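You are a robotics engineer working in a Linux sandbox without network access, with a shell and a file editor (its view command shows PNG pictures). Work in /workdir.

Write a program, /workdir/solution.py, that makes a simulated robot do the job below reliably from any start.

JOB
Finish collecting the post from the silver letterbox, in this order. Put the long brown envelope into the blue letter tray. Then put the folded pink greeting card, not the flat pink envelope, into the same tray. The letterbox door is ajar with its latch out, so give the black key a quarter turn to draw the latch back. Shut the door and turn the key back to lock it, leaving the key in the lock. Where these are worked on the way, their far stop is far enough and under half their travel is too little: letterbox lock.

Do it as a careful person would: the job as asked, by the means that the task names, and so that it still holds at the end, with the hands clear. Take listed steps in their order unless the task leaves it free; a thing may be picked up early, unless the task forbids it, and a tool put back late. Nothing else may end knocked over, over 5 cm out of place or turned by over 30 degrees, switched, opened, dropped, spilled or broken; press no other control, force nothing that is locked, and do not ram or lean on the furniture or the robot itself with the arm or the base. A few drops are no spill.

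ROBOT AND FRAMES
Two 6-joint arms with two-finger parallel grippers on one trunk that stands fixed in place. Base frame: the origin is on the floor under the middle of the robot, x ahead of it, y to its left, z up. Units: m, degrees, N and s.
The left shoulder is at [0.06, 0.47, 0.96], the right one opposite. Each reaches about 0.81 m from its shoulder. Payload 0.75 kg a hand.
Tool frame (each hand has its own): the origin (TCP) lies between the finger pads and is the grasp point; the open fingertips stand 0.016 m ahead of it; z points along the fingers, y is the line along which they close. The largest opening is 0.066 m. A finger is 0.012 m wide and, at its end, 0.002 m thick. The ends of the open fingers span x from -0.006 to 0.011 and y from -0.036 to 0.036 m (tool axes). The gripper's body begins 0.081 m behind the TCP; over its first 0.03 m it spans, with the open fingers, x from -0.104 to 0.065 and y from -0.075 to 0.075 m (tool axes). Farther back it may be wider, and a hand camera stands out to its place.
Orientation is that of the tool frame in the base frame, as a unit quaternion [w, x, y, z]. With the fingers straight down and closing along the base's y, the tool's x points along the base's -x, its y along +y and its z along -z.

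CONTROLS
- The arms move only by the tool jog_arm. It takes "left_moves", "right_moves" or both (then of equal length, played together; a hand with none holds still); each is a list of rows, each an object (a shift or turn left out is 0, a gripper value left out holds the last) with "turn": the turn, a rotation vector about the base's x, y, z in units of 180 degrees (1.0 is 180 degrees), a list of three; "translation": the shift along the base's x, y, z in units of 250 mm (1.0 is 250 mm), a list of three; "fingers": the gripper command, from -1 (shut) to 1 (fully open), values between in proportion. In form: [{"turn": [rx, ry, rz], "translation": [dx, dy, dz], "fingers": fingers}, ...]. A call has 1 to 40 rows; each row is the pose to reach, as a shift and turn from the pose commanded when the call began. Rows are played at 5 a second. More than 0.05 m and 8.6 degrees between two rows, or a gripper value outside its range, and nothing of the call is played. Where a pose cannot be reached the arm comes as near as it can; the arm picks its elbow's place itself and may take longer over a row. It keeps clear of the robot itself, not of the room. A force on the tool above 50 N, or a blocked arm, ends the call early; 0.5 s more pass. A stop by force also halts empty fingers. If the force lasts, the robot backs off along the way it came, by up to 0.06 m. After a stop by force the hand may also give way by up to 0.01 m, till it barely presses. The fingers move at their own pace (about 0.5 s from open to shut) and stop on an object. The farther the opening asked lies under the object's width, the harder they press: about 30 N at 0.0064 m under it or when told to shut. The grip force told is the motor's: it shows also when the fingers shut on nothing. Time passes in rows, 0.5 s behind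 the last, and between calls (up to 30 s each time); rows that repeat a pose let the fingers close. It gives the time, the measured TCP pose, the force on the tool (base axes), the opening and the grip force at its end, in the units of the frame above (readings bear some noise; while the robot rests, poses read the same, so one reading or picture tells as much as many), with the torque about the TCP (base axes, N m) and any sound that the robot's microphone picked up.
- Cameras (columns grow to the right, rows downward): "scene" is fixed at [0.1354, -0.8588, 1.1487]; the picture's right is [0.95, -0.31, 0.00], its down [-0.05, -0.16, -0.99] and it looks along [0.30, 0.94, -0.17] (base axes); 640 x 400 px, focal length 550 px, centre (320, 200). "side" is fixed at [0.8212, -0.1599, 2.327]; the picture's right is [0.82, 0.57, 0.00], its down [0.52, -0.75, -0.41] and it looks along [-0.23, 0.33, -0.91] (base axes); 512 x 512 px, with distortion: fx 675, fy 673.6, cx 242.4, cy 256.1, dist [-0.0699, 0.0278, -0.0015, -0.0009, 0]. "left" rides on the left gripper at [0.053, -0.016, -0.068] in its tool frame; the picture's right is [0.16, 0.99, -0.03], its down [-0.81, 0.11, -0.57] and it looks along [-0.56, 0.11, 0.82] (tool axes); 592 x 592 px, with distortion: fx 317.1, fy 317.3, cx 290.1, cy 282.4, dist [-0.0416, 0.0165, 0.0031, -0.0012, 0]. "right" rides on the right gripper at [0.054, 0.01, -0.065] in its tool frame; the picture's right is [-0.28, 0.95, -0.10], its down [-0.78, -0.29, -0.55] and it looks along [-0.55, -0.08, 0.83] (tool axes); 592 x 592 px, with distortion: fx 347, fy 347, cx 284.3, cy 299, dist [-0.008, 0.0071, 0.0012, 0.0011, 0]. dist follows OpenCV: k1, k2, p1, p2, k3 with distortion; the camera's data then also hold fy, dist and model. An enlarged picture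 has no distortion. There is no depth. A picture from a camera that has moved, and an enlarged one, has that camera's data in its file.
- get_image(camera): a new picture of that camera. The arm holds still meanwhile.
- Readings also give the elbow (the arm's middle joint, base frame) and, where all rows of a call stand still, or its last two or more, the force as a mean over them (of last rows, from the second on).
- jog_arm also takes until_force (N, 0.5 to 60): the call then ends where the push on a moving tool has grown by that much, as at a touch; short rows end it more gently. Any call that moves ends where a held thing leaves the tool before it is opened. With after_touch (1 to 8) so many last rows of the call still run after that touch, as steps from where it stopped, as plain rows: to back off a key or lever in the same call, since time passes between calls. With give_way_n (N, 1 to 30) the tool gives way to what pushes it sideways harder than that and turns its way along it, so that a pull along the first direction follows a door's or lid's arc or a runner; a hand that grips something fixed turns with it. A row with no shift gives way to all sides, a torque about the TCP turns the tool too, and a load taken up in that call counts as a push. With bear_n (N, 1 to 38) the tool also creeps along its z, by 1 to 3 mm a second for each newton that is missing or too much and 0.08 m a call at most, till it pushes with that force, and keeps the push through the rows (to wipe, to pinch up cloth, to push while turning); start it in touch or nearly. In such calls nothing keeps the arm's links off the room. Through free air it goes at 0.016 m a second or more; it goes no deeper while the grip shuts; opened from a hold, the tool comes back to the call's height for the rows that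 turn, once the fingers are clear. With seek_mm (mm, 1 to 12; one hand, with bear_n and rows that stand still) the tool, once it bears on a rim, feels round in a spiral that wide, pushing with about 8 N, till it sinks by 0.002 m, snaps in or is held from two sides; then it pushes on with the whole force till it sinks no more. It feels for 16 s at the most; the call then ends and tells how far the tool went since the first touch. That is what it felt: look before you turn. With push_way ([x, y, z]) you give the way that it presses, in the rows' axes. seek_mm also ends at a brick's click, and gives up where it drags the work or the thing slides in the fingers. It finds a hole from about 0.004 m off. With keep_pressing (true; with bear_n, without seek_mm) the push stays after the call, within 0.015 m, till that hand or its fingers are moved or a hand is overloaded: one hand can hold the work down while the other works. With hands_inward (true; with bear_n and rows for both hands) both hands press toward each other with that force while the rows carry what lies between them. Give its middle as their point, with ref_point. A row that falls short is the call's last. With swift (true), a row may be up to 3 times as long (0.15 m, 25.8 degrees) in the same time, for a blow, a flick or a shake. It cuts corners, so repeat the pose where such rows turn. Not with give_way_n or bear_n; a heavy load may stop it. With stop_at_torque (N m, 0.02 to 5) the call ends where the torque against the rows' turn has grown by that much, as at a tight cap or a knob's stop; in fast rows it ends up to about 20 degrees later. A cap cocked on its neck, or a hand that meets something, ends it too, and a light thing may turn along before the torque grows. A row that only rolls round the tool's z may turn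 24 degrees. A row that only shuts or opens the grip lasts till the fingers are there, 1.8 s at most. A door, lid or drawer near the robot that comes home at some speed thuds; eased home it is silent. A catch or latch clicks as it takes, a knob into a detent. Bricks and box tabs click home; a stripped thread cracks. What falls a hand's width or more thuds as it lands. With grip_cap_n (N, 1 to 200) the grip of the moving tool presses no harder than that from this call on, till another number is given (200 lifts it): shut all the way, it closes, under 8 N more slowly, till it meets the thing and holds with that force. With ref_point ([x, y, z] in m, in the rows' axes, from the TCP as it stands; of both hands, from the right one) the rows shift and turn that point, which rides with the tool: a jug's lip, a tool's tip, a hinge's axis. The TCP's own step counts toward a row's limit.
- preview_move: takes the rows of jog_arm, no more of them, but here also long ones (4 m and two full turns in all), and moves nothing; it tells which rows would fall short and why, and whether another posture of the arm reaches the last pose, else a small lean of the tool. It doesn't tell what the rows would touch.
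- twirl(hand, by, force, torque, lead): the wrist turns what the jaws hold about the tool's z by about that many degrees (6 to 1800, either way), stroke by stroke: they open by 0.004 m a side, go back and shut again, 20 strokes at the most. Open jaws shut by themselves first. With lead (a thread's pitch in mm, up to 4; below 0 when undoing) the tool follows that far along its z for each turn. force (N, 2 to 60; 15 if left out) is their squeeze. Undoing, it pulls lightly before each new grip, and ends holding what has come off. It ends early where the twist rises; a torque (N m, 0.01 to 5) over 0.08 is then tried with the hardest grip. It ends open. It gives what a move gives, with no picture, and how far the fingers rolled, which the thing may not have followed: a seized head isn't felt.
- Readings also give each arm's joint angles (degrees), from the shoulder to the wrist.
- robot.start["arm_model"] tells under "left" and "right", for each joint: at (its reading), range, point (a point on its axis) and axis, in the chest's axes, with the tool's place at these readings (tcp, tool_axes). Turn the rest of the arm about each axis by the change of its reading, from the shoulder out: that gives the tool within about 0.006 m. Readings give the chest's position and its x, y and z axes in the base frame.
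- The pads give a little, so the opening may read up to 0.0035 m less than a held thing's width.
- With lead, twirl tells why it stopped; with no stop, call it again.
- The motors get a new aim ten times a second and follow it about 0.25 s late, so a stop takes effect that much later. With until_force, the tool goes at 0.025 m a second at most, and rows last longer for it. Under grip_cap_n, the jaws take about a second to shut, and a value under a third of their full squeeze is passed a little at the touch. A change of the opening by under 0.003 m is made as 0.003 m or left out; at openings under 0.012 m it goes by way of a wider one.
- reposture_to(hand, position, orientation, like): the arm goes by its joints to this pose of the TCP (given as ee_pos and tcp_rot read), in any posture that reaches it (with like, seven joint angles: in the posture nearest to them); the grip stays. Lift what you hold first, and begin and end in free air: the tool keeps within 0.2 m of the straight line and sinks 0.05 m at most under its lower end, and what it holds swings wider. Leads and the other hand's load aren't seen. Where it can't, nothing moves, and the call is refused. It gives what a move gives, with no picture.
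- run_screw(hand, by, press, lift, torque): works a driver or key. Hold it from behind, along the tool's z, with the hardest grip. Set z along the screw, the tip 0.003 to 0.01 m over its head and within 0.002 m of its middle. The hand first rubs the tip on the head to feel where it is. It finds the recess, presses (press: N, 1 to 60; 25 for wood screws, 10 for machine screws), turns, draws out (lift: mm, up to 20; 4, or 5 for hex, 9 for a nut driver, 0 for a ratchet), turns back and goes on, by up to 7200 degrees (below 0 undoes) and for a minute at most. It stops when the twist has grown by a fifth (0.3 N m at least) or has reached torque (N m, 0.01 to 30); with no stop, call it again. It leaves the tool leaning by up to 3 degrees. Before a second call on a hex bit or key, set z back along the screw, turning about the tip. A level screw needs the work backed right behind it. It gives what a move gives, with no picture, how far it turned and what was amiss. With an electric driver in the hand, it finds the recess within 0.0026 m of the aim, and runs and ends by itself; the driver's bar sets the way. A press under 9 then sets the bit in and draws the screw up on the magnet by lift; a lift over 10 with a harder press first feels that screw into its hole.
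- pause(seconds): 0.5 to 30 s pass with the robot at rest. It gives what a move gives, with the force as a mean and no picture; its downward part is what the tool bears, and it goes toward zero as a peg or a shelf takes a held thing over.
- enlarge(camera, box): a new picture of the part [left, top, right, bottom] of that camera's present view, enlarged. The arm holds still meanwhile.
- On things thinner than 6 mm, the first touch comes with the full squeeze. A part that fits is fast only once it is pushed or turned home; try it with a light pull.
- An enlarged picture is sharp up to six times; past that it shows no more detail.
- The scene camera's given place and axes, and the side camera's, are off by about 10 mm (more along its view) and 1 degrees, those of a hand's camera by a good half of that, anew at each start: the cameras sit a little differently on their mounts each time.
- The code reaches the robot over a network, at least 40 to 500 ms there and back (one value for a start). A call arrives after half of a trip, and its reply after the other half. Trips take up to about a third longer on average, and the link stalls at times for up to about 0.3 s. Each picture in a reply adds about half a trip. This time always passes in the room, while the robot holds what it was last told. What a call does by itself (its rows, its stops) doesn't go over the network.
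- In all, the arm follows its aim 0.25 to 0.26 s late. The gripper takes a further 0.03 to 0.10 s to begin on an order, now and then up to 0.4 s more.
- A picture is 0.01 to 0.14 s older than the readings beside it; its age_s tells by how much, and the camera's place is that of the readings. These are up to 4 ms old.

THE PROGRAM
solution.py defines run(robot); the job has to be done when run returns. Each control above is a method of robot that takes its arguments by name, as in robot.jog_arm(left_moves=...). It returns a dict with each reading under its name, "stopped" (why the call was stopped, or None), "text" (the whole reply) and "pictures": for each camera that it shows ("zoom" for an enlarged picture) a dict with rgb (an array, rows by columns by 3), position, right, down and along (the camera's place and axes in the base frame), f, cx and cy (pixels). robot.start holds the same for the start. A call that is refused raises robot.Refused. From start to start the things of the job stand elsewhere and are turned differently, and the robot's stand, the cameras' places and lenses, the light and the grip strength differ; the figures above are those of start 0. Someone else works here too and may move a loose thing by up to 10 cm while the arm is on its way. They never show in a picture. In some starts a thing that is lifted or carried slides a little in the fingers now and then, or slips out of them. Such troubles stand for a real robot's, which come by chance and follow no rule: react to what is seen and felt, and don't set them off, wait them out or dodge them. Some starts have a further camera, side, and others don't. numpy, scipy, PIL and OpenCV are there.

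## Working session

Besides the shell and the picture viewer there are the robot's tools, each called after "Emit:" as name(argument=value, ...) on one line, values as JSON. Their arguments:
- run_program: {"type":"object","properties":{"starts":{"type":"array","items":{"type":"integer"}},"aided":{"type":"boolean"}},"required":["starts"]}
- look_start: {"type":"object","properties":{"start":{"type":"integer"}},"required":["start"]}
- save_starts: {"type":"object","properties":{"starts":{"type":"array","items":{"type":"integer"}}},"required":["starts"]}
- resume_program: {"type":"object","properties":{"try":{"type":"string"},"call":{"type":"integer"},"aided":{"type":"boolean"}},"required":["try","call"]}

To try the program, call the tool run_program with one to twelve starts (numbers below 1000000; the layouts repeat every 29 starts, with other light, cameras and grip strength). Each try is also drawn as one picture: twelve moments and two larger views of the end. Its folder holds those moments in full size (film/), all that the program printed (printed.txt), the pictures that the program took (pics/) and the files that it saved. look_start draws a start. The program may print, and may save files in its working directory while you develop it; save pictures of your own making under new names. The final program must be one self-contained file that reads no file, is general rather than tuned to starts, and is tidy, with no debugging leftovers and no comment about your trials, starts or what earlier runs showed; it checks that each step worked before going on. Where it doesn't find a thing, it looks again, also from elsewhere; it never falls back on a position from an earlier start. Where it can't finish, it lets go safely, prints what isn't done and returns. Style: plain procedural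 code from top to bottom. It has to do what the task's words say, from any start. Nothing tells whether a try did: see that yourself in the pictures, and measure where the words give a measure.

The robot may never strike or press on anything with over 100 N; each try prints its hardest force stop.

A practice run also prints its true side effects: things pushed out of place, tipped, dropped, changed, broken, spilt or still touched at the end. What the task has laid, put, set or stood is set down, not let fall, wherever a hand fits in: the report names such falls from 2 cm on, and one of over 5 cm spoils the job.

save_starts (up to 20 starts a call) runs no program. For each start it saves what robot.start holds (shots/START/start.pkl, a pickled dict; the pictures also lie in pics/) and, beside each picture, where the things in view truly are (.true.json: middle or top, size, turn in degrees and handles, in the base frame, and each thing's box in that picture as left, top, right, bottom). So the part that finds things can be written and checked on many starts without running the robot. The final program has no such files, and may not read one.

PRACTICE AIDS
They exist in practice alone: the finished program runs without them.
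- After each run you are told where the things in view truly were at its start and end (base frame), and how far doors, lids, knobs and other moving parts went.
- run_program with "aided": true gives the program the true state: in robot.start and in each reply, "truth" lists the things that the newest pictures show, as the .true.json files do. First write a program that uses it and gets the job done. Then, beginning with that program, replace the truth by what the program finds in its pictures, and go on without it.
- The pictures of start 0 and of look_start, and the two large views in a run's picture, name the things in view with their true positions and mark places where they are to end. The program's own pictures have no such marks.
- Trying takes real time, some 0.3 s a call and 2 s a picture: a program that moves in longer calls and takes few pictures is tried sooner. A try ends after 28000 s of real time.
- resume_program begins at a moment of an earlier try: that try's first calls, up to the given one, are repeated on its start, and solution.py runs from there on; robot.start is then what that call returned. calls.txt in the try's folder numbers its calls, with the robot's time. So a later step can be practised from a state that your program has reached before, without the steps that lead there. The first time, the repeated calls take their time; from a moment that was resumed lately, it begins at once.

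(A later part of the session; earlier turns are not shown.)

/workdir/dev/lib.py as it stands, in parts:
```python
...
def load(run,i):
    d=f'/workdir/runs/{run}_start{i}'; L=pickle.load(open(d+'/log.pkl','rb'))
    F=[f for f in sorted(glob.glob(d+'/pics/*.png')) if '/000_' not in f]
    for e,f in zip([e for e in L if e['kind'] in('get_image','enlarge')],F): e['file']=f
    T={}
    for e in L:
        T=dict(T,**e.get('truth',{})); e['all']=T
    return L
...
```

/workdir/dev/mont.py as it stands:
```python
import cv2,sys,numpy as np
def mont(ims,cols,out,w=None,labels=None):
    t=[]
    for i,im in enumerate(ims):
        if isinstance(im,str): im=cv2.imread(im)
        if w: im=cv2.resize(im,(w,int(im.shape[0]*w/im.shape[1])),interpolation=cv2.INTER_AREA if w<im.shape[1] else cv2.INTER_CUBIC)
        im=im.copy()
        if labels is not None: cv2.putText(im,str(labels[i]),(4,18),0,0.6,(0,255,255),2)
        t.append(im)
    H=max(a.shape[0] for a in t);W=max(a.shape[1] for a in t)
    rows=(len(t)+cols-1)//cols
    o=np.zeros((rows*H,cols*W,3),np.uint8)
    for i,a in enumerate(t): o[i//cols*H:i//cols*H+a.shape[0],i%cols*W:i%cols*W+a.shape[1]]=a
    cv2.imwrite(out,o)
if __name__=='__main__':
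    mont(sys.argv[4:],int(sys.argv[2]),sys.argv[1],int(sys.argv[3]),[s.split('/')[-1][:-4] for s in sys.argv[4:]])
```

```bash
cd /workdir && cat src/p4_things.py src/p5_plan.py
```

```text
# ---------------------------------------------------------------- envelope, tray and card

# Middle of the hue, its range to either side, and the least saturation.
COLOURS = {"envelope": (36, 9, 0.33), "tray": (223, 16, 0.27), "card": (342, 17, 0.24)}


def parts_of(name):
    return [scene["scale"] * part for part in SHAPES[name]]


def true_colours(view):
    """Hue, saturation and value, with the cast of light and camera taken out."""
    if "hsv" not in view:
        greys = view["smooth"][::4, ::4].reshape(-1, 3) + 1
        greys = greys[greys.sum(axis=1) >= np.median(greys.sum(axis=1))]
        greys, white = greys / greys.mean(axis=1, keepdims=True), np.ones(3)
        for limit in (0.35, 0.15):
            tint = np.ptp(greys / white, axis=1)
            white = np.median(greys[tint <= max(limit, np.percentile(tint, 5))], axis=0)
        view["hsv"] = cv2.cvtColor(np.float32(view["smooth"] / white), cv2.COLOR_RGB2HSV)
    return np.moveaxis(view["hsv"], 2, 0)


def colour_mask(view, name, shaded=False):
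    hue, saturation, value = true_colours(view)
    middle, spread, least = COLOURS[name]
    mask = (np.abs(wrap(hue - middle)) < spread) & (saturation > least) & (saturation * value > 5)
    if name == "envelope" and not shaded:
        mask &= value > 0.8 * np.percentile(value, 75)
    mask = cv2.morphologyEx(np.uint8(mask & ~view["blind"]), cv2.MORPH_OPEN, np.ones((3, 3)))
    return cv2.morphologyEx(mask, cv2.MORPH_CLOSE, np.ones((5, 5)))


def patches(view, mask):
    """The largest patches of a mask, each as its middle and its free edge pixels."""
    contours = cv2.findContours(mask, cv2.RETR_EXTERNAL, cv2.CHAIN_APPROX_NONE)[0]
    found = []
    for contour in sorted(contours, key=cv2.contourArea, reverse=True)[:3]:
        moments = cv2.moments(contour)
        if moments["m00"] < 80:
            break
        rim = contour[:, 0].astype(float)
        along = np.roll(rim, -3, axis=0) - np.roll(rim, 3, axis=0)
        across = (along[:, ::-1] * [-1, 1] / (np.hypot(*along.T)[:, None] + 1e-9))[:, None]
        lines = rim[:, None] + np.arange(-1.5, 2.6, 0.25)[:, None] * across
        contrast = sample(view["smooth"], lines + across) - sample(view["smooth"], lines - across)
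        edge = lines[range(len(rim)), np.linalg.norm(contrast, axis=2).argmax(axis=1)]
        edge = edge[sample(view["blind"], lines + across, 1.0).max(axis=1) == 0]
        if len(edge) > 30:
            found.append((np.array([moments["m10"], moments["m01"]]) / moments["m00"], edge))
    return found


def match_outline(view, name, pose, edge):
    """Pair a hundred or so edge pixels with the nearest points on a thing's outline."""
    points, normals = outline(view, pose, parts_of(name), 2 + len(edge) / 150)
    pixels = edge[::len(edge) // 120 + 1]
    nearest = cdist(pixels, project(view, apply(pose, points))).argmin(axis=1)
    return points[nearest], pixels, normals[nearest]


def outline_support(view, name, pose, edge, tolerance):
    """The share of a thing's outline that is in view, and how well it agrees with the edge there."""
    points, _ = outline(view, pose, parts_of(name), tolerance)
    pixels = project(view, apply(pose, points))
    visible = sample(view["blind"], pixels[None], 1.0)[0] == 0
    near = cdist(pixels[visible], edge[::2]) < tolerance
    return visible.mean(), near.any(axis=1).sum() / (visible.sum() + 1) * np.sqrt(near.any(axis=0).mean())


def fit_shape(view, name, edge, poses, prior, coarse):
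    """Fit a thing's shape to edge pixels from several poses and return the best as a sighting."""
    size = np.ptp(edge, axis=0).max()
    fine = 1 + size / 300
    for knees, keep in ((coarse, 4), ((0.04, 0.03, 0.02, 0.01, 0, 0), 1)):
        for knee in np.maximum(np.array(knees) * size, 0.7 * fine):
            poses = [fit_pose(view, match_outline(view, name, pose, edge), pose, knee, 3 * knee, prior, 2)
                     for pose in poses]
        found = []
        for pose in poses:
            seen, agreement = outline_support(view, name, pose, edge, max(knee / 2, 2 * fine))
            agreement -= 0.01 * np.sum(((pose[:3, 3] - prior[0]) / prior[1]) ** 2)
            found.append({"pose": pose, "agreement": agreement, "score": agreement * seen**0.3})
        found.sort(key=lambda each: -each["score"])
        poses = [each["pose"] for each in found[:keep]]
    return dict(found[0], view=view, name=name, match=match_outline(view, name, poses[0], edge))


def sightings(view, name, height, doubt, shaded=False):
    """Fit a thing's shape to each patch of its colour; it stands at height, give or take doubt."""
    middle_height = np.vstack(parts_of(name))[:, 2].mean()
    yaws = range(0, 180, 45) if name == "envelope" else range(0, 360, 45 if name == "tray" else 30)
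    found = []
    for middle, edge in patches(view, colour_mask(view, name, shaded)):
        eye, ray = view["pose"][:3, 3], rays(view, middle)[0]
        depth = (height + middle_height - eye[2]) / min(ray[2], -1e-3)
        place = eye + ray * np.clip(depth, 0.08, 1.7) - [0, 0, middle_height]
        found.append(fit_shape(view, name, edge, [shift(*place) @ turn(Z, yaw) for yaw in yaws],
                               ([*place[:2], height], [1, 1, doubt]), (0.2, 0.1, 0.06)))
    return found


def track(view, name, pose):
    """The sighting of a thing close to where it is expected, or None."""
    mask = colour_mask(view, name, shaded=True)
    labels = cv2.connectedComponents(mask)[1]
    mask = mask * np.isin(labels, labels[grow(silhouette(view, pose, parts_of(name)), 10)])
    edges = [edge for _, edge in patches(view, mask)]
    if not edges:
        return None
    seeds = [shift(*offset) @ pose for offset in 0.02 * np.vstack([np.zeros(3), np.eye(3), -np.eye(3)])]
    return fit_shape(view, name, np.vstack(edges), seeds, (pose[:3, 3], 0.025), (0.08, 0.06))


def consensus(found):
    """The sightings, best first, that agree on the place which has the most support."""
    def agree(a, b):
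        reach = sum(np.linalg.norm(each["pose"][:3, 3] - each["view"]["pose"][:3, 3]) for each in (a, b))
        return np.linalg.norm(a["pose"][:3, 3] - b["pose"][:3, 3]) < 0.04 + 0.08 * reach

    found = [a for a in found if a["score"] > 0.55
             and min(np.linalg.norm(a["pose"][:3, 3] - SHOULDER[hand]) for hand in HANDS) < 1.0]
    groups = [[b for b in found if agree(a, b)] for a in found]
    group = max(groups, key=lambda group: sum(b["score"] ** 2 for b in group), default=[])
    return sorted(group, key=lambda a: -a["score"] - 0.1 * sum(
        b["score"] * (a["pose"][:3, 0] @ b["pose"][:3, 0] > 0.95) for b in group))


# ---------------------------------------------------------------- planning

# Balls (x, y, z, radius) that cover the wrist and the gripper's body, in the tool frame.
GRIPPER_BALLS = np.array(
    [(0, 0, -0.2, 0.036), (0, 0, -0.16, 0.034), (0, 0, -0.118, 0.038), (-0.083, 0, -0.103, 0.032),
     (0.05, 0, -0.074, 0.022), (-0.004, 0.036, -0.06, 0.024), (-0.004, -0.036, -0.06, 0.024)]
    + [(x, y, -0.09, 0.016) for x in (-0.021, 0.021) for y in (-0.063, 0.063)])
FOREARM_BALLS = np.array([(0, 0, z, 0.032) for z in np.linspace(0, 0.25, 6)])
FINGER_BALLS = np.array([(0.002, y, z, radius) for y in (-0.024, 0.024) for z, radius in ((0.011, 0.006), (-0.02, 0.014))])
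TIP_BALL = (0, 0, 0, 0.035)
JOINT_COMFORT = np.array([15, 12, 28, 25, 18, 20])
RELAY_COST, IMPOSSIBLE = 3.0, 100.0


def block(pose, low, high):
    return pose @ shift(*np.add(low, high) / 2), np.subtract(high, low) / 2


def obstacles(hand, door=None, without=()):
    """Blocks that the arm has to keep clear of, by name."""
    size = scene["scale"]
    blocks = {
        "robot": [block(np.eye(4), (-0.24, -0.6, 0.775), (0.18, 0.6, 0.833)),
                  block(np.eye(4), (-0.26, -0.07, 0.8), (-0.12, 0.07, 1.6)),
                  block(shift(*SHOULDER[hand]), (-0.06, -0.06, -0.13), (0.06, 0.06, 0.03)),
                  block(shift(*SHOULDER[OTHER[hand]]), (-0.15, -0.1, -0.13), (0.3, 0.1, 0.55))],
        "desk": [block(shift(z=scene["desk"]), (-2, -2, -1), (2, 2, 0))],
        "box": [block(scene["box"], -size * BOX_HALF, size * BOX_HALF),
                block(scene["door"] if door is None else door, *size * DOOR_EXTENT)],
        "wall": [block(scene["box"], (0.25, -2, -1), (1, 2, 2))]}
    for name in ("tray", "card", "envelope"):
        parts = parts_of(name) if name == "tray" else [np.vstack(parts_of(name))]
        if name in scene:
            blocks[name] = [block(scene[name], part.min(axis=0), part.max(axis=0)) for part in parts]
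    return [each for name, group in blocks.items() if name not in without for each in group]


def gaps(poses, balls, blocks):
    """For each pose, the least distance between the balls that it carries and the blocks."""
    points = balls[:, :3] @ np.swapaxes(poses[..., :3, :3], -1, -2) + poses[..., None, :3, 3]
    least = np.full(poses.shape[:-2], 1.0)
    for pose, half in blocks:
        beyond = np.abs(apply(inverse(pose), points)) - half
        distance = np.linalg.norm(np.maximum(beyond, 0), axis=-1) + np.minimum(beyond.max(axis=-1), 0)
        least = np.minimum(least, (distance - balls[:, 3]).min(axis=-1))
    return least


def arm_gaps(hand, joints, blocks):
    _, forearm, tool = link_poses(hand, joints)
    return np.minimum(gaps(forearm, FOREARM_BALLS, blocks), gaps(tool, GRIPPER_BALLS, blocks))


def strain(margin, comfortable):
    """A cost that is nil for a comfortable margin and rises steeply once none is left."""
    lack = np.maximum(0, 1 - margin / comfortable)
    return lack**2 + IMPOSSIBLE * lack * (lack > 1)


def rate(hand, poses, blocks, extra=0.0):
    """Costs and joint angles for sequences of tool poses; lack of room in or around the arm costs."""
    joints = np.array([joints_for(hand, poses, bend) for bend in (1, -1)])
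    margins = np.minimum(joints - JOINT_LOW, JOINT_HIGH - joints).min(axis=2)
    jumps = np.abs(np.diff(joints, axis=2)).max(axis=(2, 3), initial=0)
    costs = extra + strain(margins, JOINT_COMFORT).sum(axis=2) + strain(110 - jumps, 60)
    costs += strain(np.abs(joints[..., 4]).min(axis=2) - 8, 22)
    able = joints[costs < IMPOSSIBLE]
    back_of_desk = [block(scene["box"], (0.03, -1, -1), (1, 1, 0.07))]
    costs[costs < IMPOSSIBLE] += (3 * strain(arm_gaps(hand, able, blocks).min(axis=1), 0.05)
                                  + np.clip(0.5 - arm_gaps(hand, able, back_of_desk).min(axis=1) / 0.12, 0, 1))
    return costs.min(axis=0), joints[costs.argmin(axis=0), range(len(poses))]


def travel(robot, hand, goal, load=(), without=(), opening=None):
    """Go to a posture by the shortest way that stays high and clear; load is balls in the hand."""
    start, routes, detours = arms[hand]["joints"], [], []
    for part, shoulder, elbow in itertools.product((0, 0.3), (0, -12, -25, -40, -60), (0, -20, -45, 20)):
        vias = np.array([[1 - part, part], [part, 1 - part]]) @ [start, goal] + [0, shoulder, elbow, 0, 0, 0]
        routes.append([start, *np.clip(vias, JOINT_LOW, JOINT_HIGH), goal])
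        detours.append(np.hypot(shoulder, elbow) * (1 - part) / 150)
    routes = np.array(routes)
    joints = np.concatenate([np.linspace(routes[:, i], routes[:, i + 1], 15, axis=1) for i in range(3)], axis=1)
    tools, costs = tool_pose(hand, joints), np.array(detours)
    balls = np.array([TIP_BALL, *load])
    low_air = [block(shift(z=scene["desk"]), (-2, -2, -1), (2, 2, 0.2))]
    for blocks, weight in ((obstacles(hand, without=without), 10), (low_air, 0.3)):
        gap = np.minimum(arm_gaps(hand, joints, blocks), gaps(tools, balls, blocks))
        lack = np.maximum(0, 1 - gap / 0.08) ** 2
        costs += weight * (lack.max(axis=1) + lack.mean(axis=1))
    return follow(robot, hand, routes[costs.argmin(), 1:], 0.02 if len(load) else 0.035, opening)


def viewpoint(view, points, posture, load=(), without=()):
    """A posture near the given one from which a hand, screened as in its view, sees the points."""
    hand = view["camera"]
    blocks = obstacles(hand, without=without)
    free = cv2.distanceTransform(np.pad(np.uint8(~view["screened"]), 1), cv2.DIST_L2, 3)
    best, chance = posture, np.random.default_rng(0)
    for spread in (30, 30, 20, 10, 5):
        joints = np.clip([best, *chance.normal(best, spread, (800, 6))], JOINT_LOW + 5, JOINT_HIGH - 5)
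        tools = tool_pose(hand, joints)
        back = view["tool"] @ inverse(tools)
        pixels = project(view, points @ np.swapaxes(back[:, :3, :3], 1, 2) + back[:, None, :3, 3])
        room = np.minimum(arm_gaps(hand, joints, blocks), gaps(tools, np.array([TIP_BALL, *load]), blocks))
        costs = np.linalg.norm(joints - posture, axis=1) / 200 - 3 * np.minimum(sample(free, pixels) / 35, 1).mean(axis=1)
        costs += strain(room - 0.02, 0.04) + strain(np.sign(posture[4]) * joints[:, 4] - 12, 15)
        best = joints[costs.argmin()]
    return best


def pinch(yaw, pitch, roll):
    """Tool pose that has the pads at the origin."""
    return pointing(yaw, pitch, roll) @ shift(*-PADS)


def sheet_size(name):
    sizes = {"envelope": (ENVELOPE_LENGTH, ENVELOPE_WIDTH), "card": (CARD_HEIGHT, CARD_WIDTH)}
    return scene["scale"] * np.array(sizes[name])


# A grip consists of the tool poses, in the thing's frame, for looking, getting ready, pinching and
# lifting; the held edge in the tool frame (x runs along the sheet, z is up once it lies); and a cost.

def envelope_grips():
    """Ways to take the envelope by an end or a corner that juts out."""
    length, width = sheet_size("envelope")
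    for end, yaw, roll in itertools.product((-90, 90), range(-120, 121, 15), (-90, 90)):
        edge = turn(Z, end) @ shift(-length / 2)
        hold = edge @ shift(0.014, (0.016 - width / 2) * np.clip(yaw / 75, -1, 1)) @ turn(Z, yaw)
        poses = [hold @ pinch(0, 32, roll) @ shift(z=-0.1), hold @ pinch(0, 4, roll) @ shift(z=-0.045),
                 hold @ pinch(0, 4, roll), shift(z=0.07) @ hold @ pinch(0, 4, roll) @ shift(z=-0.02)]
        yield poses, inverse(hold @ pinch(0, 0, roll)) @ edge, (yaw / 90) ** 2


def card_grips():
    """Ways to take the card by the free upper corner of one leaf."""
    length, width = sheet_size("card")
    fold = shift(-width * np.cos(np.radians(CARD_SPREAD)) / 2, 0, length)
    for side, lean, tilt, roll in itertools.product((-1, 1), (-25, 0, 25, 50), (0, -15, 15), (-90, 90)):
        upper, lower = (fold @ turn(Z, leaf * CARD_SPREAD) @ shift(width / 2) @ turn(Z, 90 * side) @ turn(Y, 90)
                        for leaf in (side, -side))
        hold = upper @ shift(0.018, side * (0.021 - width / 2)) @ turn(Z, side * lean)
        grasp = hold @ pinch(0, tilt, roll)
        poses = [shift(z=0.03) @ grasp @ shift(z=-0.11), grasp @ shift(z=-0.055), grasp, shift(z=0.1) @ grasp]
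        yield poses, inverse(hold @ pinch(0, 0, roll)) @ lower, (lean / 90) ** 2 + 0.4 * (lean < 0) + abs(tilt) / 15


def grips_for(name):
    """The poses, held edges and costs of all grips on a thing, as three arrays."""
    grips = envelope_grips() if name == "envelope" else card_grips()
    return [np.array(column) for column in zip(*grips)]


def load_balls(name, sheet):
    """Balls that cover a held thing, in the tool frame."""
    length, width = sheet_size(name)
    points = [(x * length, y * width, 0) for x in (0, 0.5, 1) for y in (-0.5, 0.5)]
    return np.c_[apply(sheet, points), np.full(len(points), 0.01)]


def rate_grips(hand, name, poses, extra):
    blocks = obstacles(hand, without=(name,))
    room = gaps(poses[:, 2], FINGER_BALLS, blocks)
    return rate(hand, poses, blocks, extra + strain(room, 0.01))


def plan_laying(hand, name, grip):
    """The best way to lay a held thing in the tray, far edge first."""
    length, width = sheet_size(name)
    sheet = grips_for(name)[1][grip]
    x, y, yaw, bend = np.transpose(list(itertools.product(
        np.linspace(-0.06, 0.06, 5), (-0.03, 0, 0.03), range(0, 360, 15), (0, 0.5, 1))))
    places = shift(x, y, 0.004) @ turn(Z, yaw)
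    reach = np.abs(places[:, :2, 3]) + np.abs(places[:, :2, :2]) @ [length / 2, width / 2]
    room = (scene["scale"] * np.array([TRAY_LENGTH, TRAY_WIDTH]) / 2 - reach).min(axis=1) - 0.01
    places, bend, room = places[room > 0], bend[room > 0], room[room > 0]
    far = scene["tray"] @ places @ shift(length / 2)
    touching = far @ turn(Y, 40) @ shift(-length)
    lying = far @ shift((0.1 * bend - 0.94) * length, 0, (0.28 + 0.1 * bend) * length) @ turn(Y, 36 + 34 * bend)
    poses = np.stack([shift(z=0.12) @ touching, touching, lying], axis=1) @ inverse(sheet)
    around = obstacles(hand, without=("envelope", "card", "tray", "desk"))
    extra = 2 * strain(room, 0.04) + (bend - 0.5) ** 2
    extra += strain(gaps(poses, load_balls(name, sheet), around).min(axis=1), 0.04)
    costs, joints = rate(hand, poses, obstacles(hand, without=("envelope", name)), extra)
    best = costs.argmin()
    return {"cost": costs[best], "poses": poses[best], "joints": joints[best]}


def relay_places(name):
    """Where a thing can be set down again: the envelope on the letterbox, the card on the desk."""
    if name == "envelope":
        x, y, yaw = np.transpose(list(itertools.product((-0.03, -0.015), (-0.05, 0, 0.05), range(-60, 61, 15))))
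        return scene["box"] @ shift(x, y, scene["scale"] * BOX_HALF[2]) @ turn(Z, yaw)
    x, y, yaw = np.transpose(list(itertools.product(
        (-0.37, -0.31, -0.25), np.linspace(-0.25, 0.25, 9), range(0, 360, 30))))
    places = scene["box"] @ shift(*scene["scale"] * np.array([x, y, 0 * x - BOX_HALF[2]])) @ turn(Z, yaw)
    balls = np.array([(0, 0, height, 0.09) for height in (0.03, 0.1)])
    return places[gaps(places, balls, obstacles("left", without=("card", "desk"))) > 0]


def plan_relay(hand, name, grip):
    """The best way to set a held thing down where the other hand can take it on to the tray."""
    poses, _, costs = grips_for(name)
    places = relay_places(name)
    setting, joints = rate_grips(hand, name, places[:, None] @ poses[grip], 3 * costs[grip])
    near = np.argsort(setting)[:60]
    taking, _ = rate_grips(OTHER[hand], name, (places[near, None, None] @ poses).reshape(-1, 4, 4, 4),
                           np.tile(costs, len(near)))
    totals = setting[near, None] + taking.reshape(len(near), -1)
    total, onward = cheapest(totals.min(axis=0), lambda grip: plan_laying(OTHER[hand], name, grip)["cost"])
    best = near[totals[:, onward].argmin()]
    return {"cost": RELAY_COST + total, "place": places[best], "joints": joints[best]}


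def cheapest(costs, further_cost, most=20):
    """The least sum of a known cost and a further one that is slow to find, with its index."""
    best = (np.inf, 0)
    for index in np.argsort(costs)[:most]:
        if costs[index] > min(best[0] - 0.3, IMPOSSIBLE):
            break
        best = min(best, (costs[index] + further_cost(index), index))
    return best


def plan_picking(name):
    """The hand and grip that best take a thing and can then bring it to the tray."""
    poses, _, extra = grips_for(name)
    plans = []
    for plan_next, most in ((plan_laying, 12), (plan_relay, 2)):
        for hand in HANDS:
            costs, joints = rate_grips(hand, name, scene[name] @ poses, extra)
            total, grip = cheapest(costs, lambda grip: plan_next(hand, name, grip)["cost"], most)
            plans.append({"cost": total, "hand": hand, "grip": grip, "joints": joints[grip]})
        best = min(plans, key=lambda plan: plan["cost"])
        if best["cost"] < RELAY_COST + 1:
            break
    return best


def swung(door, degrees):
    """The door's pose after it has been swung towards shut."""
    hinge = scene["scale"] * DOOR_HINGE
    return door @ shift(*hinge) @ turn(Z, degrees) @ shift(*-hinge)


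def key_pose(door, twist, lean, back=0.0):
    """Tool pose on the key's bow. The hand leans (left, up) as far as the flat bow lets it."""
    along, across = turn(X, -twist)[1:3, 1:3] @ lean
    bow = door @ shift(*scene["scale"] * KEY_BOW) @ turn(X, twist)
    return bow @ pinch(-along, np.clip(across, -6, 6), -90) @ shift(z=-back)
```

```bash
cd /workdir && cat src/p6_post.py src/p9_run.py dev/x.py dev/lib.py dev/b.sh dev/r.py dev/k.py; ls dev runs | head -150
```

```text
# ---------------------------------------------------------------- finding things

open_views = {}  # each hand's views with its fingers wide open


def lookout(hand, inward=0):
    """Posture with the hand high up and looking down, turned that far towards the other arm."""
    waist = turn(Z, -inward if hand == "left" else inward)
    return joints_for(hand, shift(*SHOULDER[hand]) @ waist @ shift(0.25, 0, 0.28) @ pointing(0, 82, 0), 1)


def park(robot, hand):
    if np.abs(arms[hand]["joints"] - lookout(hand)).max() > 5:
        travel(robot, hand, lookout(hand))


def get_ready(robot):
    """Raise both arms and calibrate their cameras. Returns the views taken on the way."""
    take_readings(robot.start)
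    believe(belief["mean"])
    views = []
    for hand in HANDS:
        views.append(make_view(robot.start["pictures"][hand], hand))
        reset_aim(robot, hand)
        for inward in (50, 0):
            raised = np.r_[arms[hand]["joints"][0], lookout(hand)[1:]]
            follow(robot, hand, [raised, lookout(hand, inward)], opening=FULL_OPENING)
            views.append(take_view(robot, hand))
        calibrate_mount(views[-3:])
        open_views[hand] = views[-3:]
    return views + fixed_views(robot)


def fixed_views(robot):
    return [take_view(robot, camera) for camera in robot.start["pictures"] if camera not in HANDS]


def further_views(robot, angles):
    """Views from the raised hands, taken only as they are asked for."""
    for inward, hand in itertools.product(angles, HANDS):
        follow(robot, hand, [lookout(hand, inward)])
        yield take_view(robot, hand)


def survey(robot, levels, views, angles):
    """Find things, given their levels over the desk, in the views and if need be in further ones."""
    found = {name: [] for name in levels}
    doubt = max(0.015, np.sqrt(belief["covariance"][1, 1]))
    for count, view in enumerate(itertools.chain(views, further_views(robot, angles)), 1):
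        place_view(view)
        for name in found:
            found[name] += sightings(view, name, scene["desk"] + scene["scale"] * levels[name], doubt)
        groups = {name: consensus(found[name]) for name in found}
        if count >= len(views) and all(len(group) > 1 and group[0]["score"] > 0.8 for group in groups.values()):
            break
    for name, group in groups.items():
        for each in group:
            if each is group[0]:
                suppose(name, each["pose"], levels[name])
            alike = track(each["view"], name, shift(*each["pose"][:3, 3]) @ turn(Z, heading(scene[name][:, 0])))
            if alike and alike["agreement"] > 0.6:
                learn(alike)
    return all(groups.values())


def place_letterbox():
    """Guess where the letterbox and its door are from the envelope that lies on it."""
    flipped = 180 * (scene["envelope"][0, 0] < 0)
    scene["box"] = scene["envelope"] @ turn(Z, flipped) @ shift(*scene["scale"] * BOX_UNDER_ENVELOPE)
    shut = scene["box"] @ shift(*scene["scale"] * (BOX_HINGE - DOOR_HINGE))
    suppose("door", swung(shut, -AJAR), BOX_HALF[2] + BOX_HINGE[2])


def level_of(name):
    return belief["mean"][SLOT[name]][2]


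def search(robot, name):
    """Look for a thing from all around. Returns whether it was found."""
    for hand in HANDS:
        park(robot, hand)
    return survey(robot, {name: level_of(name)}, fixed_views(robot), (0, 50, -45, -90, 25))


def hand_view(robot, hand, held=None):
    """A view from the hand with the thing that it holds blanked out."""
    view = take_view(robot, hand)
    if held:
        view["held"] = colour_mask(view, held, shaded=True)
        view["screened"] |= grow(view["held"], 5)
        view["blind"] |= view["screened"]
    return view


def observe(view, name):
    """Learn a thing's place from a view, be it where it was expected or not. Returns if it is seen."""
    tracked = track(view, name, scene[name])
    note("track", name, tracked and (round(tracked["agreement"], 2), round(tracked["score"], 2), six(scene[name], tracked["pose"])))
    if tracked and tracked["agreement"] > 0.6 and learn(tracked):
        return True
    found = sightings(view, name, scene[name][2, 3], 0.015, shaded=True) + [tracked] * bool(tracked)
    best = max(found, key=lambda each: each["score"], default=None)
    note("look", name, best and (round(best["score"], 2), six(scene[name], best["pose"])))
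    if best is None or best["score"] < 0.6:
        return False
    suppose(name, best["pose"], level_of(name))
    return learn(best)


def landmarks(name):
    """Points along a thing's edges."""
    return apply(scene[name], np.vstack([np.linspace(part, np.roll(part, 1, axis=0), 3, endpoint=False).reshape(-1, 3)
                                         for part in parts_of(name)]))


def near(pose, other, distance, degrees):
    move, spin = difference(pose, other)
    return np.linalg.norm(move) < distance and np.linalg.norm(spin) < degrees


# ---------------------------------------------------------------- the post

def holds(view):
    """Whether the colour of the thing that the hand should hold shows at its fingertips."""
    tips = grow(silhouette(view, view["tool"], [box_corners((-0.004, -0.004, 0.01), (0.012, 0.004, 0.026))]), 12)
    note("holds", int(view["held"][tips].sum()))
    return view["held"][tips].sum() > 40


def pick(robot, name):
    """Pinch and lift a thing. Returns the hand and the grip, or None if it isn't held."""
    plan = plan_picking(name)
    hand, grip, expected = plan["hand"], plan["grip"], scene[name]
    note("pick", name, hand, grip, round(plan["cost"], 1))
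    if plan["cost"] >= IMPOSSIBLE:
        search(robot, name)
        return None
    park(robot, OTHER[hand])
    if not travel(robot, hand, viewpoint(open_views[hand][0], landmarks(name), plan["joints"][0]), opening=FULL_OPENING):
        return None
    if not observe(hand_view(robot, hand), name):
        search(robot, name)
        return None
    if not near(scene[name], expected, 0.03, 15):
        return None
    look, ready, pinching, lifted = scene[name] @ grips_for(name)[0][grip]
    follow(robot, hand, straight_path(hand, plan["joints"][0], look)[-1:])
    observe(hand_view(robot, hand), name)
    look, ready, pinching, lifted = scene[name] @ grips_for(name)[0][grip]
    glide(robot, hand, ready, opening=0.042)
    take_view(robot, hand)
    settle(robot, hand, ready, 0.004)
    settle(robot, hand, pinching, 0.003)
    take_view(robot, hand)
    set_opening(robot, hand, 0.0)
    take_view(robot, hand)
    if glide(robot, hand, lifted):
        view = hand_view(robot, hand, name)
        if holds(view):
            return hand, grip, view
    set_opening(robot, hand, FULL_OPENING)
    return None


def set_down(robot, hand, name, grip, plan):
    """Set a held thing down for the other hand."""
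    poses, sheets, _ = grips_for(name)
    look, ready, pinching, lifted = shift(z=0.003) @ plan["place"] @ poses[grip]
    if not travel(robot, hand, plan["joints"][3], load_balls(name, sheets[grip]), (name,)):
        return False
    glide(robot, hand, shift(z=0.02) @ pinching)
    settle(robot, hand, pinching, 0.003)
    set_opening(robot, hand, 0.03)
    suppose(name, plan["place"], level_of(name))
    glide(robot, hand, [ready, look])
    return True


def lay(robot, name, hand, grip, view):
    """Carry a held thing to the tray, lay it in and let go."""
    load = load_balls(name, grips_for(name)[1][grip])
    for _ in range(4):
        plan = plan_laying(hand, name, grip)
        note("lay", round(plan["cost"], 1))
        if plan["cost"] > RELAY_COST:
            relay = plan_relay(hand, name, grip)
            if relay["cost"] < plan["cost"]:
                set_down(robot, hand, name, grip, relay)
                return False
        if not travel(robot, hand, viewpoint(view, landmarks("tray"), plan["joints"][0], load, (name,)), load, (name,)):
            return False
        expected = scene["tray"]
        observe(hand_view(robot, hand, name), "tray")
        if near(scene["tray"], expected, 0.015, 5):
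            break
    if not travel(robot, hand, plan["joints"][0], load, (name,)):
        return False
    observe(hand_view(robot, hand, name), "tray")
    hover, touching, lying = scene["tray"] @ inverse(expected) @ plan["poses"]
    glide(robot, hand, [hover, touching, lying])
    take_view(robot, hand)
    set_opening(robot, hand, 0.03 if name == "envelope" else 0.05)
    clear = lying @ shift(z=-0.04)
    glide(robot, hand, [clear, shift(z=0.08) @ clear, hover])
    take_view(robot, hand)
    del scene[name]
    return True


def put_in_tray(robot, name):
    for _ in range(4):
        held = pick(robot, name)
        if held and lay(robot, name, *held):
            return True
    return False


def run(robot):
    if not survey(robot, {"tray": 0, "envelope": BOX_HEIGHT, "card": 0}, get_ready(robot), (-45, -90, 25, 75, -20)):
        print("Not found")
        return
    place_letterbox()
    note("survey", round(scene["scale"], 3), round(scene["desk"], 3))
    for name in ("envelope", "card"):
        if not put_in_tray(robot, name):
            print("Not done", name)
            break
    for hand in HANDS:
        park(robot, hand)


# ---- dev wrapper
import pickle,copy,traceback
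LOG=[]; TRUE={}; CALL=[0]
np.set_printoptions(precision=0,suppress=True,linewidth=200)
def six(a,b):
    d=inverse(a)@b; return np.r_[d[:3,3]*1000,Rotation.from_matrix(d[:3,:3]).as_rotvec(degrees=True)].round().astype(int).tolist()
def note(*a):
    t=' '.join(str(x) for x in a).replace('np.float64',''); LOG.append({'kind':'note','text':t,'call':CALL[0]}); open('notes.txt','a').write('%d %s\n'%(CALL[0],t))
class Spy:
    def __init__(s,r): s.r=r; s.start=r.start; s.Refused=r.Refused; s.log('start',{},r.start)
    def log(s,n,k,r):
        T={t['name']:t for t in r.get('truth',[])}; TRUE.update(T)
        LOG.append({'kind':n,'call':CALL[0],'args':k if n!='jog_arm' else {a:len(b) for a,b in k.items() if isinstance(b,list)},'truth':T,'scene':copy.deepcopy(scene),'mounts':dict(mounts),'belief':copy.deepcopy(belief),'arms':copy.deepcopy(arms),
          'reply':{a:b for a,b in r.items() if a not in('pictures','truth')},'pictures':{c:{a:b for a,b in p.items() if a!='rgb'} for c,p in r.get('pictures',{}).items()}})
        if r.get('stopped'): note('STOP',r['stopped'])
        if 'heard' in r.get('text',''): note([l for l in r['text'].split('\n') if 'heard' in l][0])
    def __getattr__(s,n):
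        def f(**k):
            try: r=getattr(s.r,n)(**k)
            except s.Refused as e: note('REFUSED',n,e); raise
            CALL[0]+=1; s.log(n,k,r); return r
        return f
_run=run
def run(robot):
    try: _run(Spy(robot))
    except Exception: note(traceback.format_exc()); print(traceback.format_exc()[-600:])
    pickle.dump(LOG,open('log.pkl','wb'))
import glob,pickle,sys,time
sys.path.insert(0,'/workdir/dev')
from mont import mont
from tab import truth
for _f in sorted(glob.glob('/workdir/src/p*.py')): exec(compile(open(_f).read(),_f,'exec'))
np.set_printoptions(precision=1,suppress=True,linewidth=200)
def start(i): return pickle.load(open(f'/workdir/shots/{i}/start.pkl','rb'))
def true_door(T):
    s=T['in tray']['size'][1]/0.3305; D=T['letterbox door']
    yaw=heading(np.array(D['pivot'])-D['handles'][0])-heading(DOOR_HINGE-KEY_BOW)
    return shift(*D['handles'][0])@turn(Z,yaw)@shift(*(-KEY_BOW*s))
def six(a,b):
    d=inverse(a)@b; return np.r_[d[:3,3]*1000,Rotation.from_matrix(d[:3,:3]).as_rotvec(degrees=True)]
def true_world(i):
    T=truth(i%29); s=T['in tray']['size'][1]/0.3305; W={}
    door=true_door(T); byaw=heading(door[:3,0])+25
    e=T['brown envelope']; W['envelope']=shift(*e['centre'])@turn(Z,byaw+wrap(e['yaw']+90-byaw,180))
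    desk=T['in tray']['centre'][2]-T['in tray']['size'][2]/2
    t=T['in tray']; W['tray']=shift(*t['centre'][:2],desk)@turn(Z,t['yaw']-90)
    c=T['greeting card']; W['card']=shift(*c['centre'][:2],desk)@turn(Z,c['yaw'])@shift(-0.0036*s,-0.0139*s)@turn(Z,15.5)
    W['door']=door
    return W,s,desk
def survey_views(i,run='014'):
    S=pickle.load(open(f'/workdir/runs/{run}_start{i}/survey.pkl','rb')); V=[]
    for h in HANDS: mounts[h]=np.eye(4)
    take_readings(S['start'])
    for h in HANDS: V.append(make_view(S['start']['pictures'][h],h))
    for c,p,a in S['views']:
        for h in HANDS: arms[h].update(a[h])
        V.append(make_view(p,c))
    return V
def draw(im,v,pose,parts,col):
    for c in cv2.findContours(silhouette(v,pose,parts).astype(np.uint8),cv2.RETR_LIST,1)[0]: cv2.polylines(im,[c],True,col)
def bgr(v): return np.ascontiguousarray(v['rgb'][...,::-1])
def set_true(i):
    W,s,desk=true_world(i); scene.update(W,scale=s,desk=desk)
    scene['box']=W['door']@shift(*DOOR_HINGE*s)@turn(Z,25)@shift(*-BOX_HINGE*s); return s
def note(*a): print(*a)
def load(run,i):
    d=f'/workdir/runs/{run}_start{i}'; L=pickle.load(open(d+'/log.pkl','rb'))
    F=[f for f in sorted(glob.glob(d+'/pics/*.png')) if '/000_' not in f]
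    for e,f in zip([e for e in L if e['kind'] in('get_image','enlarge')],F): e['file']=f
    T={}
    for e in L:
        T=dict(T,**e.get('truth',{})); e['all']=T
    return L
def entry(L,c): return [e for e in L if e['call']==c and e['kind']!='note'][0]
def restore(e):
    scene.clear(); scene.update(e['scene']); mounts.clear(); mounts.update(e['mounts'])
    for h in HANDS: arms[h].update(e['arms'][h])
    belief.update({k:v.copy() for k,v in e['belief'].items()})
def view_of(e):
    restore(e); (c,p),=e['pictures'].items()
    return make_view(dict(p,rgb=cv2.imread(e['file'])[...,::-1]),e['args']['camera'])
cd /workdir; cat src/p*.py "$@" dev/x.py > solution.py; python3 -c "import solution"
# summary of runs: python3 dev/r.py 016 [starts]
import sys,glob,pickle,re,numpy as np
for d in sorted(glob.glob(f'/workdir/runs/{sys.argv[1]}_start*'),key=lambda d:int(d.split('start')[-1])):
    i=d.split('start')[-1]
    if sys.argv[2:] and i not in sys.argv[2:]: continue
    t=open(d+'/notes.txt').read().strip().split('\n')
    print('#'+i,'|'.join(re.sub(r'[(),\[\]]','',l).replace('envelope','env').replace('track ','') for l in t))
# belief vs truth: python3 dev/k.py run
from lib import *
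for d in sorted(glob.glob(f'/workdir/runs/{sys.argv[1]}_start*'),key=lambda d:int(d.split('start')[-1])):
    i=int(d.split('start')[-1]); L=[e for e in load(sys.argv[1],i) if 'belief' in e]; T=[e for e in L if 'in tray' in e['all']][0]['all']['in tray']
    s=T['size'][1]/0.3305; desk=T['foot_top_z'][0]; o=[]
    for e in ([e for e in L if 'box' in e['scene']][0],L[-1]):
        S=e['scene']; o.append('s%+.1f%%(%.1f) desk%+.0f tray%s'%((S['scale']/s-1)*100,100*e['belief']['covariance'][0,0]**.5,(S['desk']-desk)*1000,((S['tray'][:2,3]-T['centre'][:2])*1000).round()))
    print(i,*o,e['belief']['mean'][2:14])
dev:
a1.py
a10.py
a11.py
a12.py
a13.py
a14.py
a15.py
a16.py
a17.py
a18.py
a19.py
a2.py
a20.py
a21.py
a22.py
a23.py
a3.py
a4.py
a5.py
a6.py
a7.py
a8.py
a9.py
b.sh
cam.py
e1.py
e10.py
e11.py
e12.py
e2.py
e3.py
e4.py
e5.py
e6.py
e7.py
e8.py
e9.py
exp.py
geo.py
j.py
k.py
kin.py
lib.py
mont.py
r.py
tab.py
v.py
x.py

runs:
003_start4
004_start4
005_start4
006_start0
006_start16
006_start17
006_start18
006_start6
007_start12
007_start4
007_start8
007_start9
008_start7
009_start17
010_start17
010_start4
011_start1
011_start13
011_start33
011_start46
011_start5
011_start7
011_start75
011_start9
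012_start1
012_start17
013_start5
013_start7
013_start9
014_start0
014_start1
014_start12
014_start15
014_start16
014_start19
014_start2
014_start22
014_start28
014_start3
014_start6
014_start8
015_start0
015_start10
015_start4
016_start1
016_start2
016_start22
016_start28
016_start3
016_start5
016_start6
016_start8
017_start1
017_start2
017_start22
017_start28
017_start5
017_start6
017_start8
018_start1
018_start22
018_start5
018_start6
018_start8
```

```bash
cd /workdir && cat dev/e10.py; cat dev/a17.py dev/a18.py; ls runs/012_start17 runs/012_start17/pics; cat shots/0/pics/000_scene.true.json | python3 -c "
import json,sys
d=json.load(sys.stdin)
for t in (d if isinstance(d,list) else d.get('things',d)): print(t)"
```

```text
def run(robot):
    take_readings(robot.start); T=things(robot.start)
    s=scene['scale']=T['in tray']['size'][1]/0.3305; D=T['letterbox door']
    yaw=heading(np.array(D['pivot'])-D['handles'][0])-heading(DOOR_HINGE-KEY_BOW)
    door=shift(*D['handles'][0])@turn(Z,yaw)@shift(*(-KEY_BOW*s))
    def at(door,back=0,twist=0,swing=0):
        return door@shift(*DOOR_HINGE*s)@turn(Z,swing)@shift(*-DOOR_HINGE*s)@turn(X,twist)@shift(*KEY_BOW*s)@pointing(0,0,-90)@shift(-0.0025,0,-0.013-back)
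    P=np.array([at(door,0.05),at(door),at(door,0,30),at(door,0,60)])
    m,h,b=max((joint_margin(joints_for(h,P,b)).min(),h,b) for h in HANDS for b in (-1,))
    V=[make_view(robot.start['pictures'][h],h)]
    follow(robot,h,[joints_for(h,shift(z=0.15)@at(door,0.06),b)])
    glide(robot,h,at(door,0.06))
    V.append(take_view(robot,h)); calibrate_mount(V)
    door,m,q=find_door(V[-1],door)
    settle(robot,h,at(door,0.035)); door,m,q=find_door(take_view(robot,h),door)
    r=set_opening(robot,h,0.035)
    settle(robot,h,at(door),0.001); pic(robot,h)
    r=set_opening(robot,h,0); pic(robot,h); print('gf',r[h+'_grip_force'])
    def st(a,sw):
        r=glide(robot,h,shift(z=0.0005)@at(door,0,a,sw),learn=False)
        T=things(r); L=T.get('letterbox lock',{}); e=difference(tool_pose(h,arms[h]['goal']),arms[h]['pose'])[0]@door[:3,:3]*1000
        print(a,sw,'w',round(r[h+'_grip_width']*1000,1),'L',L.get('now'),'D',T['letterbox door']['now'],'t',T.get('letterbox',{}).get('tilt'),'Tq',round(float(np.dot(r[h+'_wrist_torque'],door[:3,0])),2),e,L.get('pivot'))
        return r['stopped'] or r[h+'_grip_width']>0.014
    st(0,0); st(0,7); st(0,14)
    for a in (15,30,40,45,50,55,60,65,70,80,90):
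        if st(a,14): break
        if a in (40,60,80): pic(robot,h)
    pic(robot,h); save()
from lib import *
for i in range(29):
    s=set_true(i); out=[]
    for n in ('envelope','card'):
        t0=time.time()
        p=plan_picking(n); l=plan_laying(p['hand'],n,p['grip']); o='%5.1f lay %5.1f %s%2d'%(p['cost'],l['cost'],p['hand'][0],p['grip']); t1=time.time()
        if l['cost']>RELAY_COST:
            r=plan_relay(p['hand'],n,p['grip']); o+=' relay %.1f %s %s'%(r['cost'],(r['place'][:2,3]*1000).round(),((inverse(scene['box'])@r['place'])[:2,3]*1000).round())
        out.append(o+' %.0fs |'%(t1-t0)); scene.pop(n)
    print('%2d'%i,*out)
from lib import *
np.set_printoptions(precision=0)
print([j['range'] for j in start(0)['arm_model']['right']['joints']] if 'joints' in start(0)['arm_model']['right'] else start(0)['arm_model']['right'].keys())
def swung(a): return scene['box']@shift(*BOX_HINGE*s)@turn(Z,-a)@shift(*-DOOR_HINGE*s)
def at(a,t,g,r,p,back=0): return swung(a)@shift(*KEY_BOW*s)@turn(Y,p)@turn(X,t)@pointing(-g,0,r)@shift(-0.0025,0,-0.013-back)
for i in (5,7,12):
    s=set_true(i)
    for h,sg in (('left',1),('right',-1)):
        print(i,h[0],*[joints_for(h,at(0,0,sg*g,-90,p),-1)[1:] for g,p in ((0,4),(20,4),(30,4),(20,10))])
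s=set_true(2)
for a in (14,9):
  for g,p in ((0,4),(0,10),(0,20),(-20,4),(-20,10)):
    q=joints_for('left',at(a,0,g,-90,p),-1); print(a,g,p,q,arm_gaps('left',q,obstacles('left',swung(a),('card',)))*1000)
runs/012_start17:
calls.txt
film
film.png
log.pkl
pics
printed.txt
solution.py

runs/012_start17/pics:
000_left.json
000_left.png
000_right.json
000_right.png
000_scene.json
000_scene.png
000_side.json
000_side.png
004_left.json
004_left.png
008_left.json
008_left.png
016_left.json
016_left.png
018_left.json
018_left.png
026_left.json
026_left.png
032_left.json
032_left.png
037_left.json
037_left.png
039_left.json
039_left.png
{'name': 'brown envelope', 'centre': [0.563, 0.387, 0.968], 'size': [0.221, 0.115, 0.001], 'yaw': -44.0, 'tilt': 0, 'foot_top_z': [0.967, 0.968], 'box': [289, 174, 391, 187]}
{'name': 'in tray', 'centre': [0.408, 0.649, 0.718], 'size': [0.245, 0.331, 0.062], 'yaw': 127.0, 'tilt': 0, 'foot_top_z': [0.687, 0.749], 'box': [181, 230, 301, 290]}
{'name': 'greeting card', 'centre': [0.487, 0.051, 0.758], 'size': [0.101, 0.054, 0.142], 'yaw': 110.0, 'tilt': 1, 'foot_top_z': [0.687, 0.829], 'handles': [[0.494, 0.052, 0.821]], 'box': [324, 274, 380, 365]}
{'name': 'letterbox lock', 'centre': [0.546, 0.252, 0.824], 'moves': 'turns', 'axis': [0.93, 0.35, 0.0], 'pivot': [0.531, 0.255, 0.824], 'now': 0.0, 'shut_open': [0.0, 90.0], 'box': [342, 251, 362, 259]}
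{'name': 'letterbox door', 'centre': [0.517, 0.31, 0.819], 'handles': [[0.521, 0.251, 0.824]], 'moves': 'turns', 'axis': [0.0, 0.0, -1.0], 'pivot': [0.488, 0.387, 0.704], 'now': 25.0, 'shut_open': [0.0, 112.0], 'box': [305, 188, 358, 298]}
{'name': 'black key', 'centre': [0.529, 0.254, 0.824], 'size': [0.039, 0.022, 0.005], 'yaw': 21.0, 'tilt': 2, 'foot_top_z': [0.82, 0.827], 'box': [334, 252, 345, 257]}
```

View /workdir/start0/pics/000_scene.png

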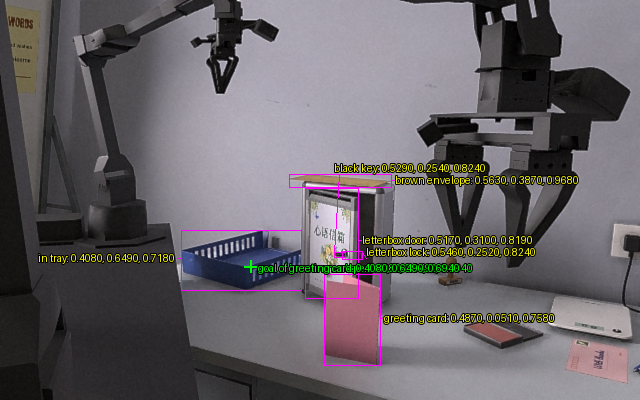

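```bash
cd /workdir && python3 dev/mont.py tmp/m.png 3 480 runs/012_start17/pics/004_left.png runs/012_start17/pics/008_left.png runs/012_start17/pics/016_left.png runs/012_start17/pics/018_left.png runs/012_start17/pics/032_left.png runs/012_start17/pics/039_left.png; cat runs/012_start17/printed.txt | cut -c1-150
```

```text
gf 25.7
0 0 w 4.8 L 0.2 D 24.5 t 0 Tq -0.02 [-0.6 -0.5  0.6] [0.53, 0.079, 0.9]
0 7 w 4.8 L 0.2 D 17.5 t 0 Tq 0.06 [1.2 1.2 2. ] [0.548, 0.073, 0.9]
0 14 w 4.8 L 0.2 D 11.0 t 0 Tq -0.03 [1.6 1.8 3.7] [0.565, 0.069, 0.9]
15 14 w 4.8 L 0.2 D 10.9 t 0 Tq -0.14 [1.8 1.9 3.4] [0.565, 0.069, 0.9]
30 14 w 6.8 L 0.2 D 10.1 t 0 Tq -0.35 [2.6 0.8 3.1] [0.566, 0.068, 0.9]
40 14 w 9.2 L 0.3 D 9.4 t 0 Tq -0.47 [0.6 0.9 3.5] [0.564, 0.068, 0.9]
45 14 w 10.5 L 0.6 D 6.2 t 0 Tq -0.63 [2.9 0.9 3.5] [0.566, 0.067, 0.9]
50 14 w 11.6 L 2.4 D 6.2 t 0 Tq -0.66 [1.1 0.2 3.8] [0.564, 0.067, 0.9]
55 14 w 11.6 L 7.0 D 6.2 t 0 Tq -0.6 [ 1.9 -0.7  3.8] [0.565, 0.065, 0.9]
60 14 w 11.6 L 12.5 D 6.2 t 0 Tq -0.6 [ 2.5 -0.8  4.1] [0.566, 0.065, 0.9]
65 14 w 11.2 L 18.3 D 6.2 t 1 Tq -0.59 [ 1.2 -1.   3.1] [0.565, 0.065, 0.9]
70 14 w 10.9 L 23.8 D 6.2 t 0 Tq -0.54 [ 2.1 -0.8  3.8] [0.566, 0.065, 0.9]
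80 14 w 10.9 L 34.2 D 6.2 t 0 Tq -0.63 [ 2.6 -0.5  3.4] [0.566, 0.065, 0.9]
90 14 w 10.5 L 44.5 D 6.2 t 0 Tq -0.59 [2.6 0.5 3.3] [0.567, 0.065, 0.9]
```

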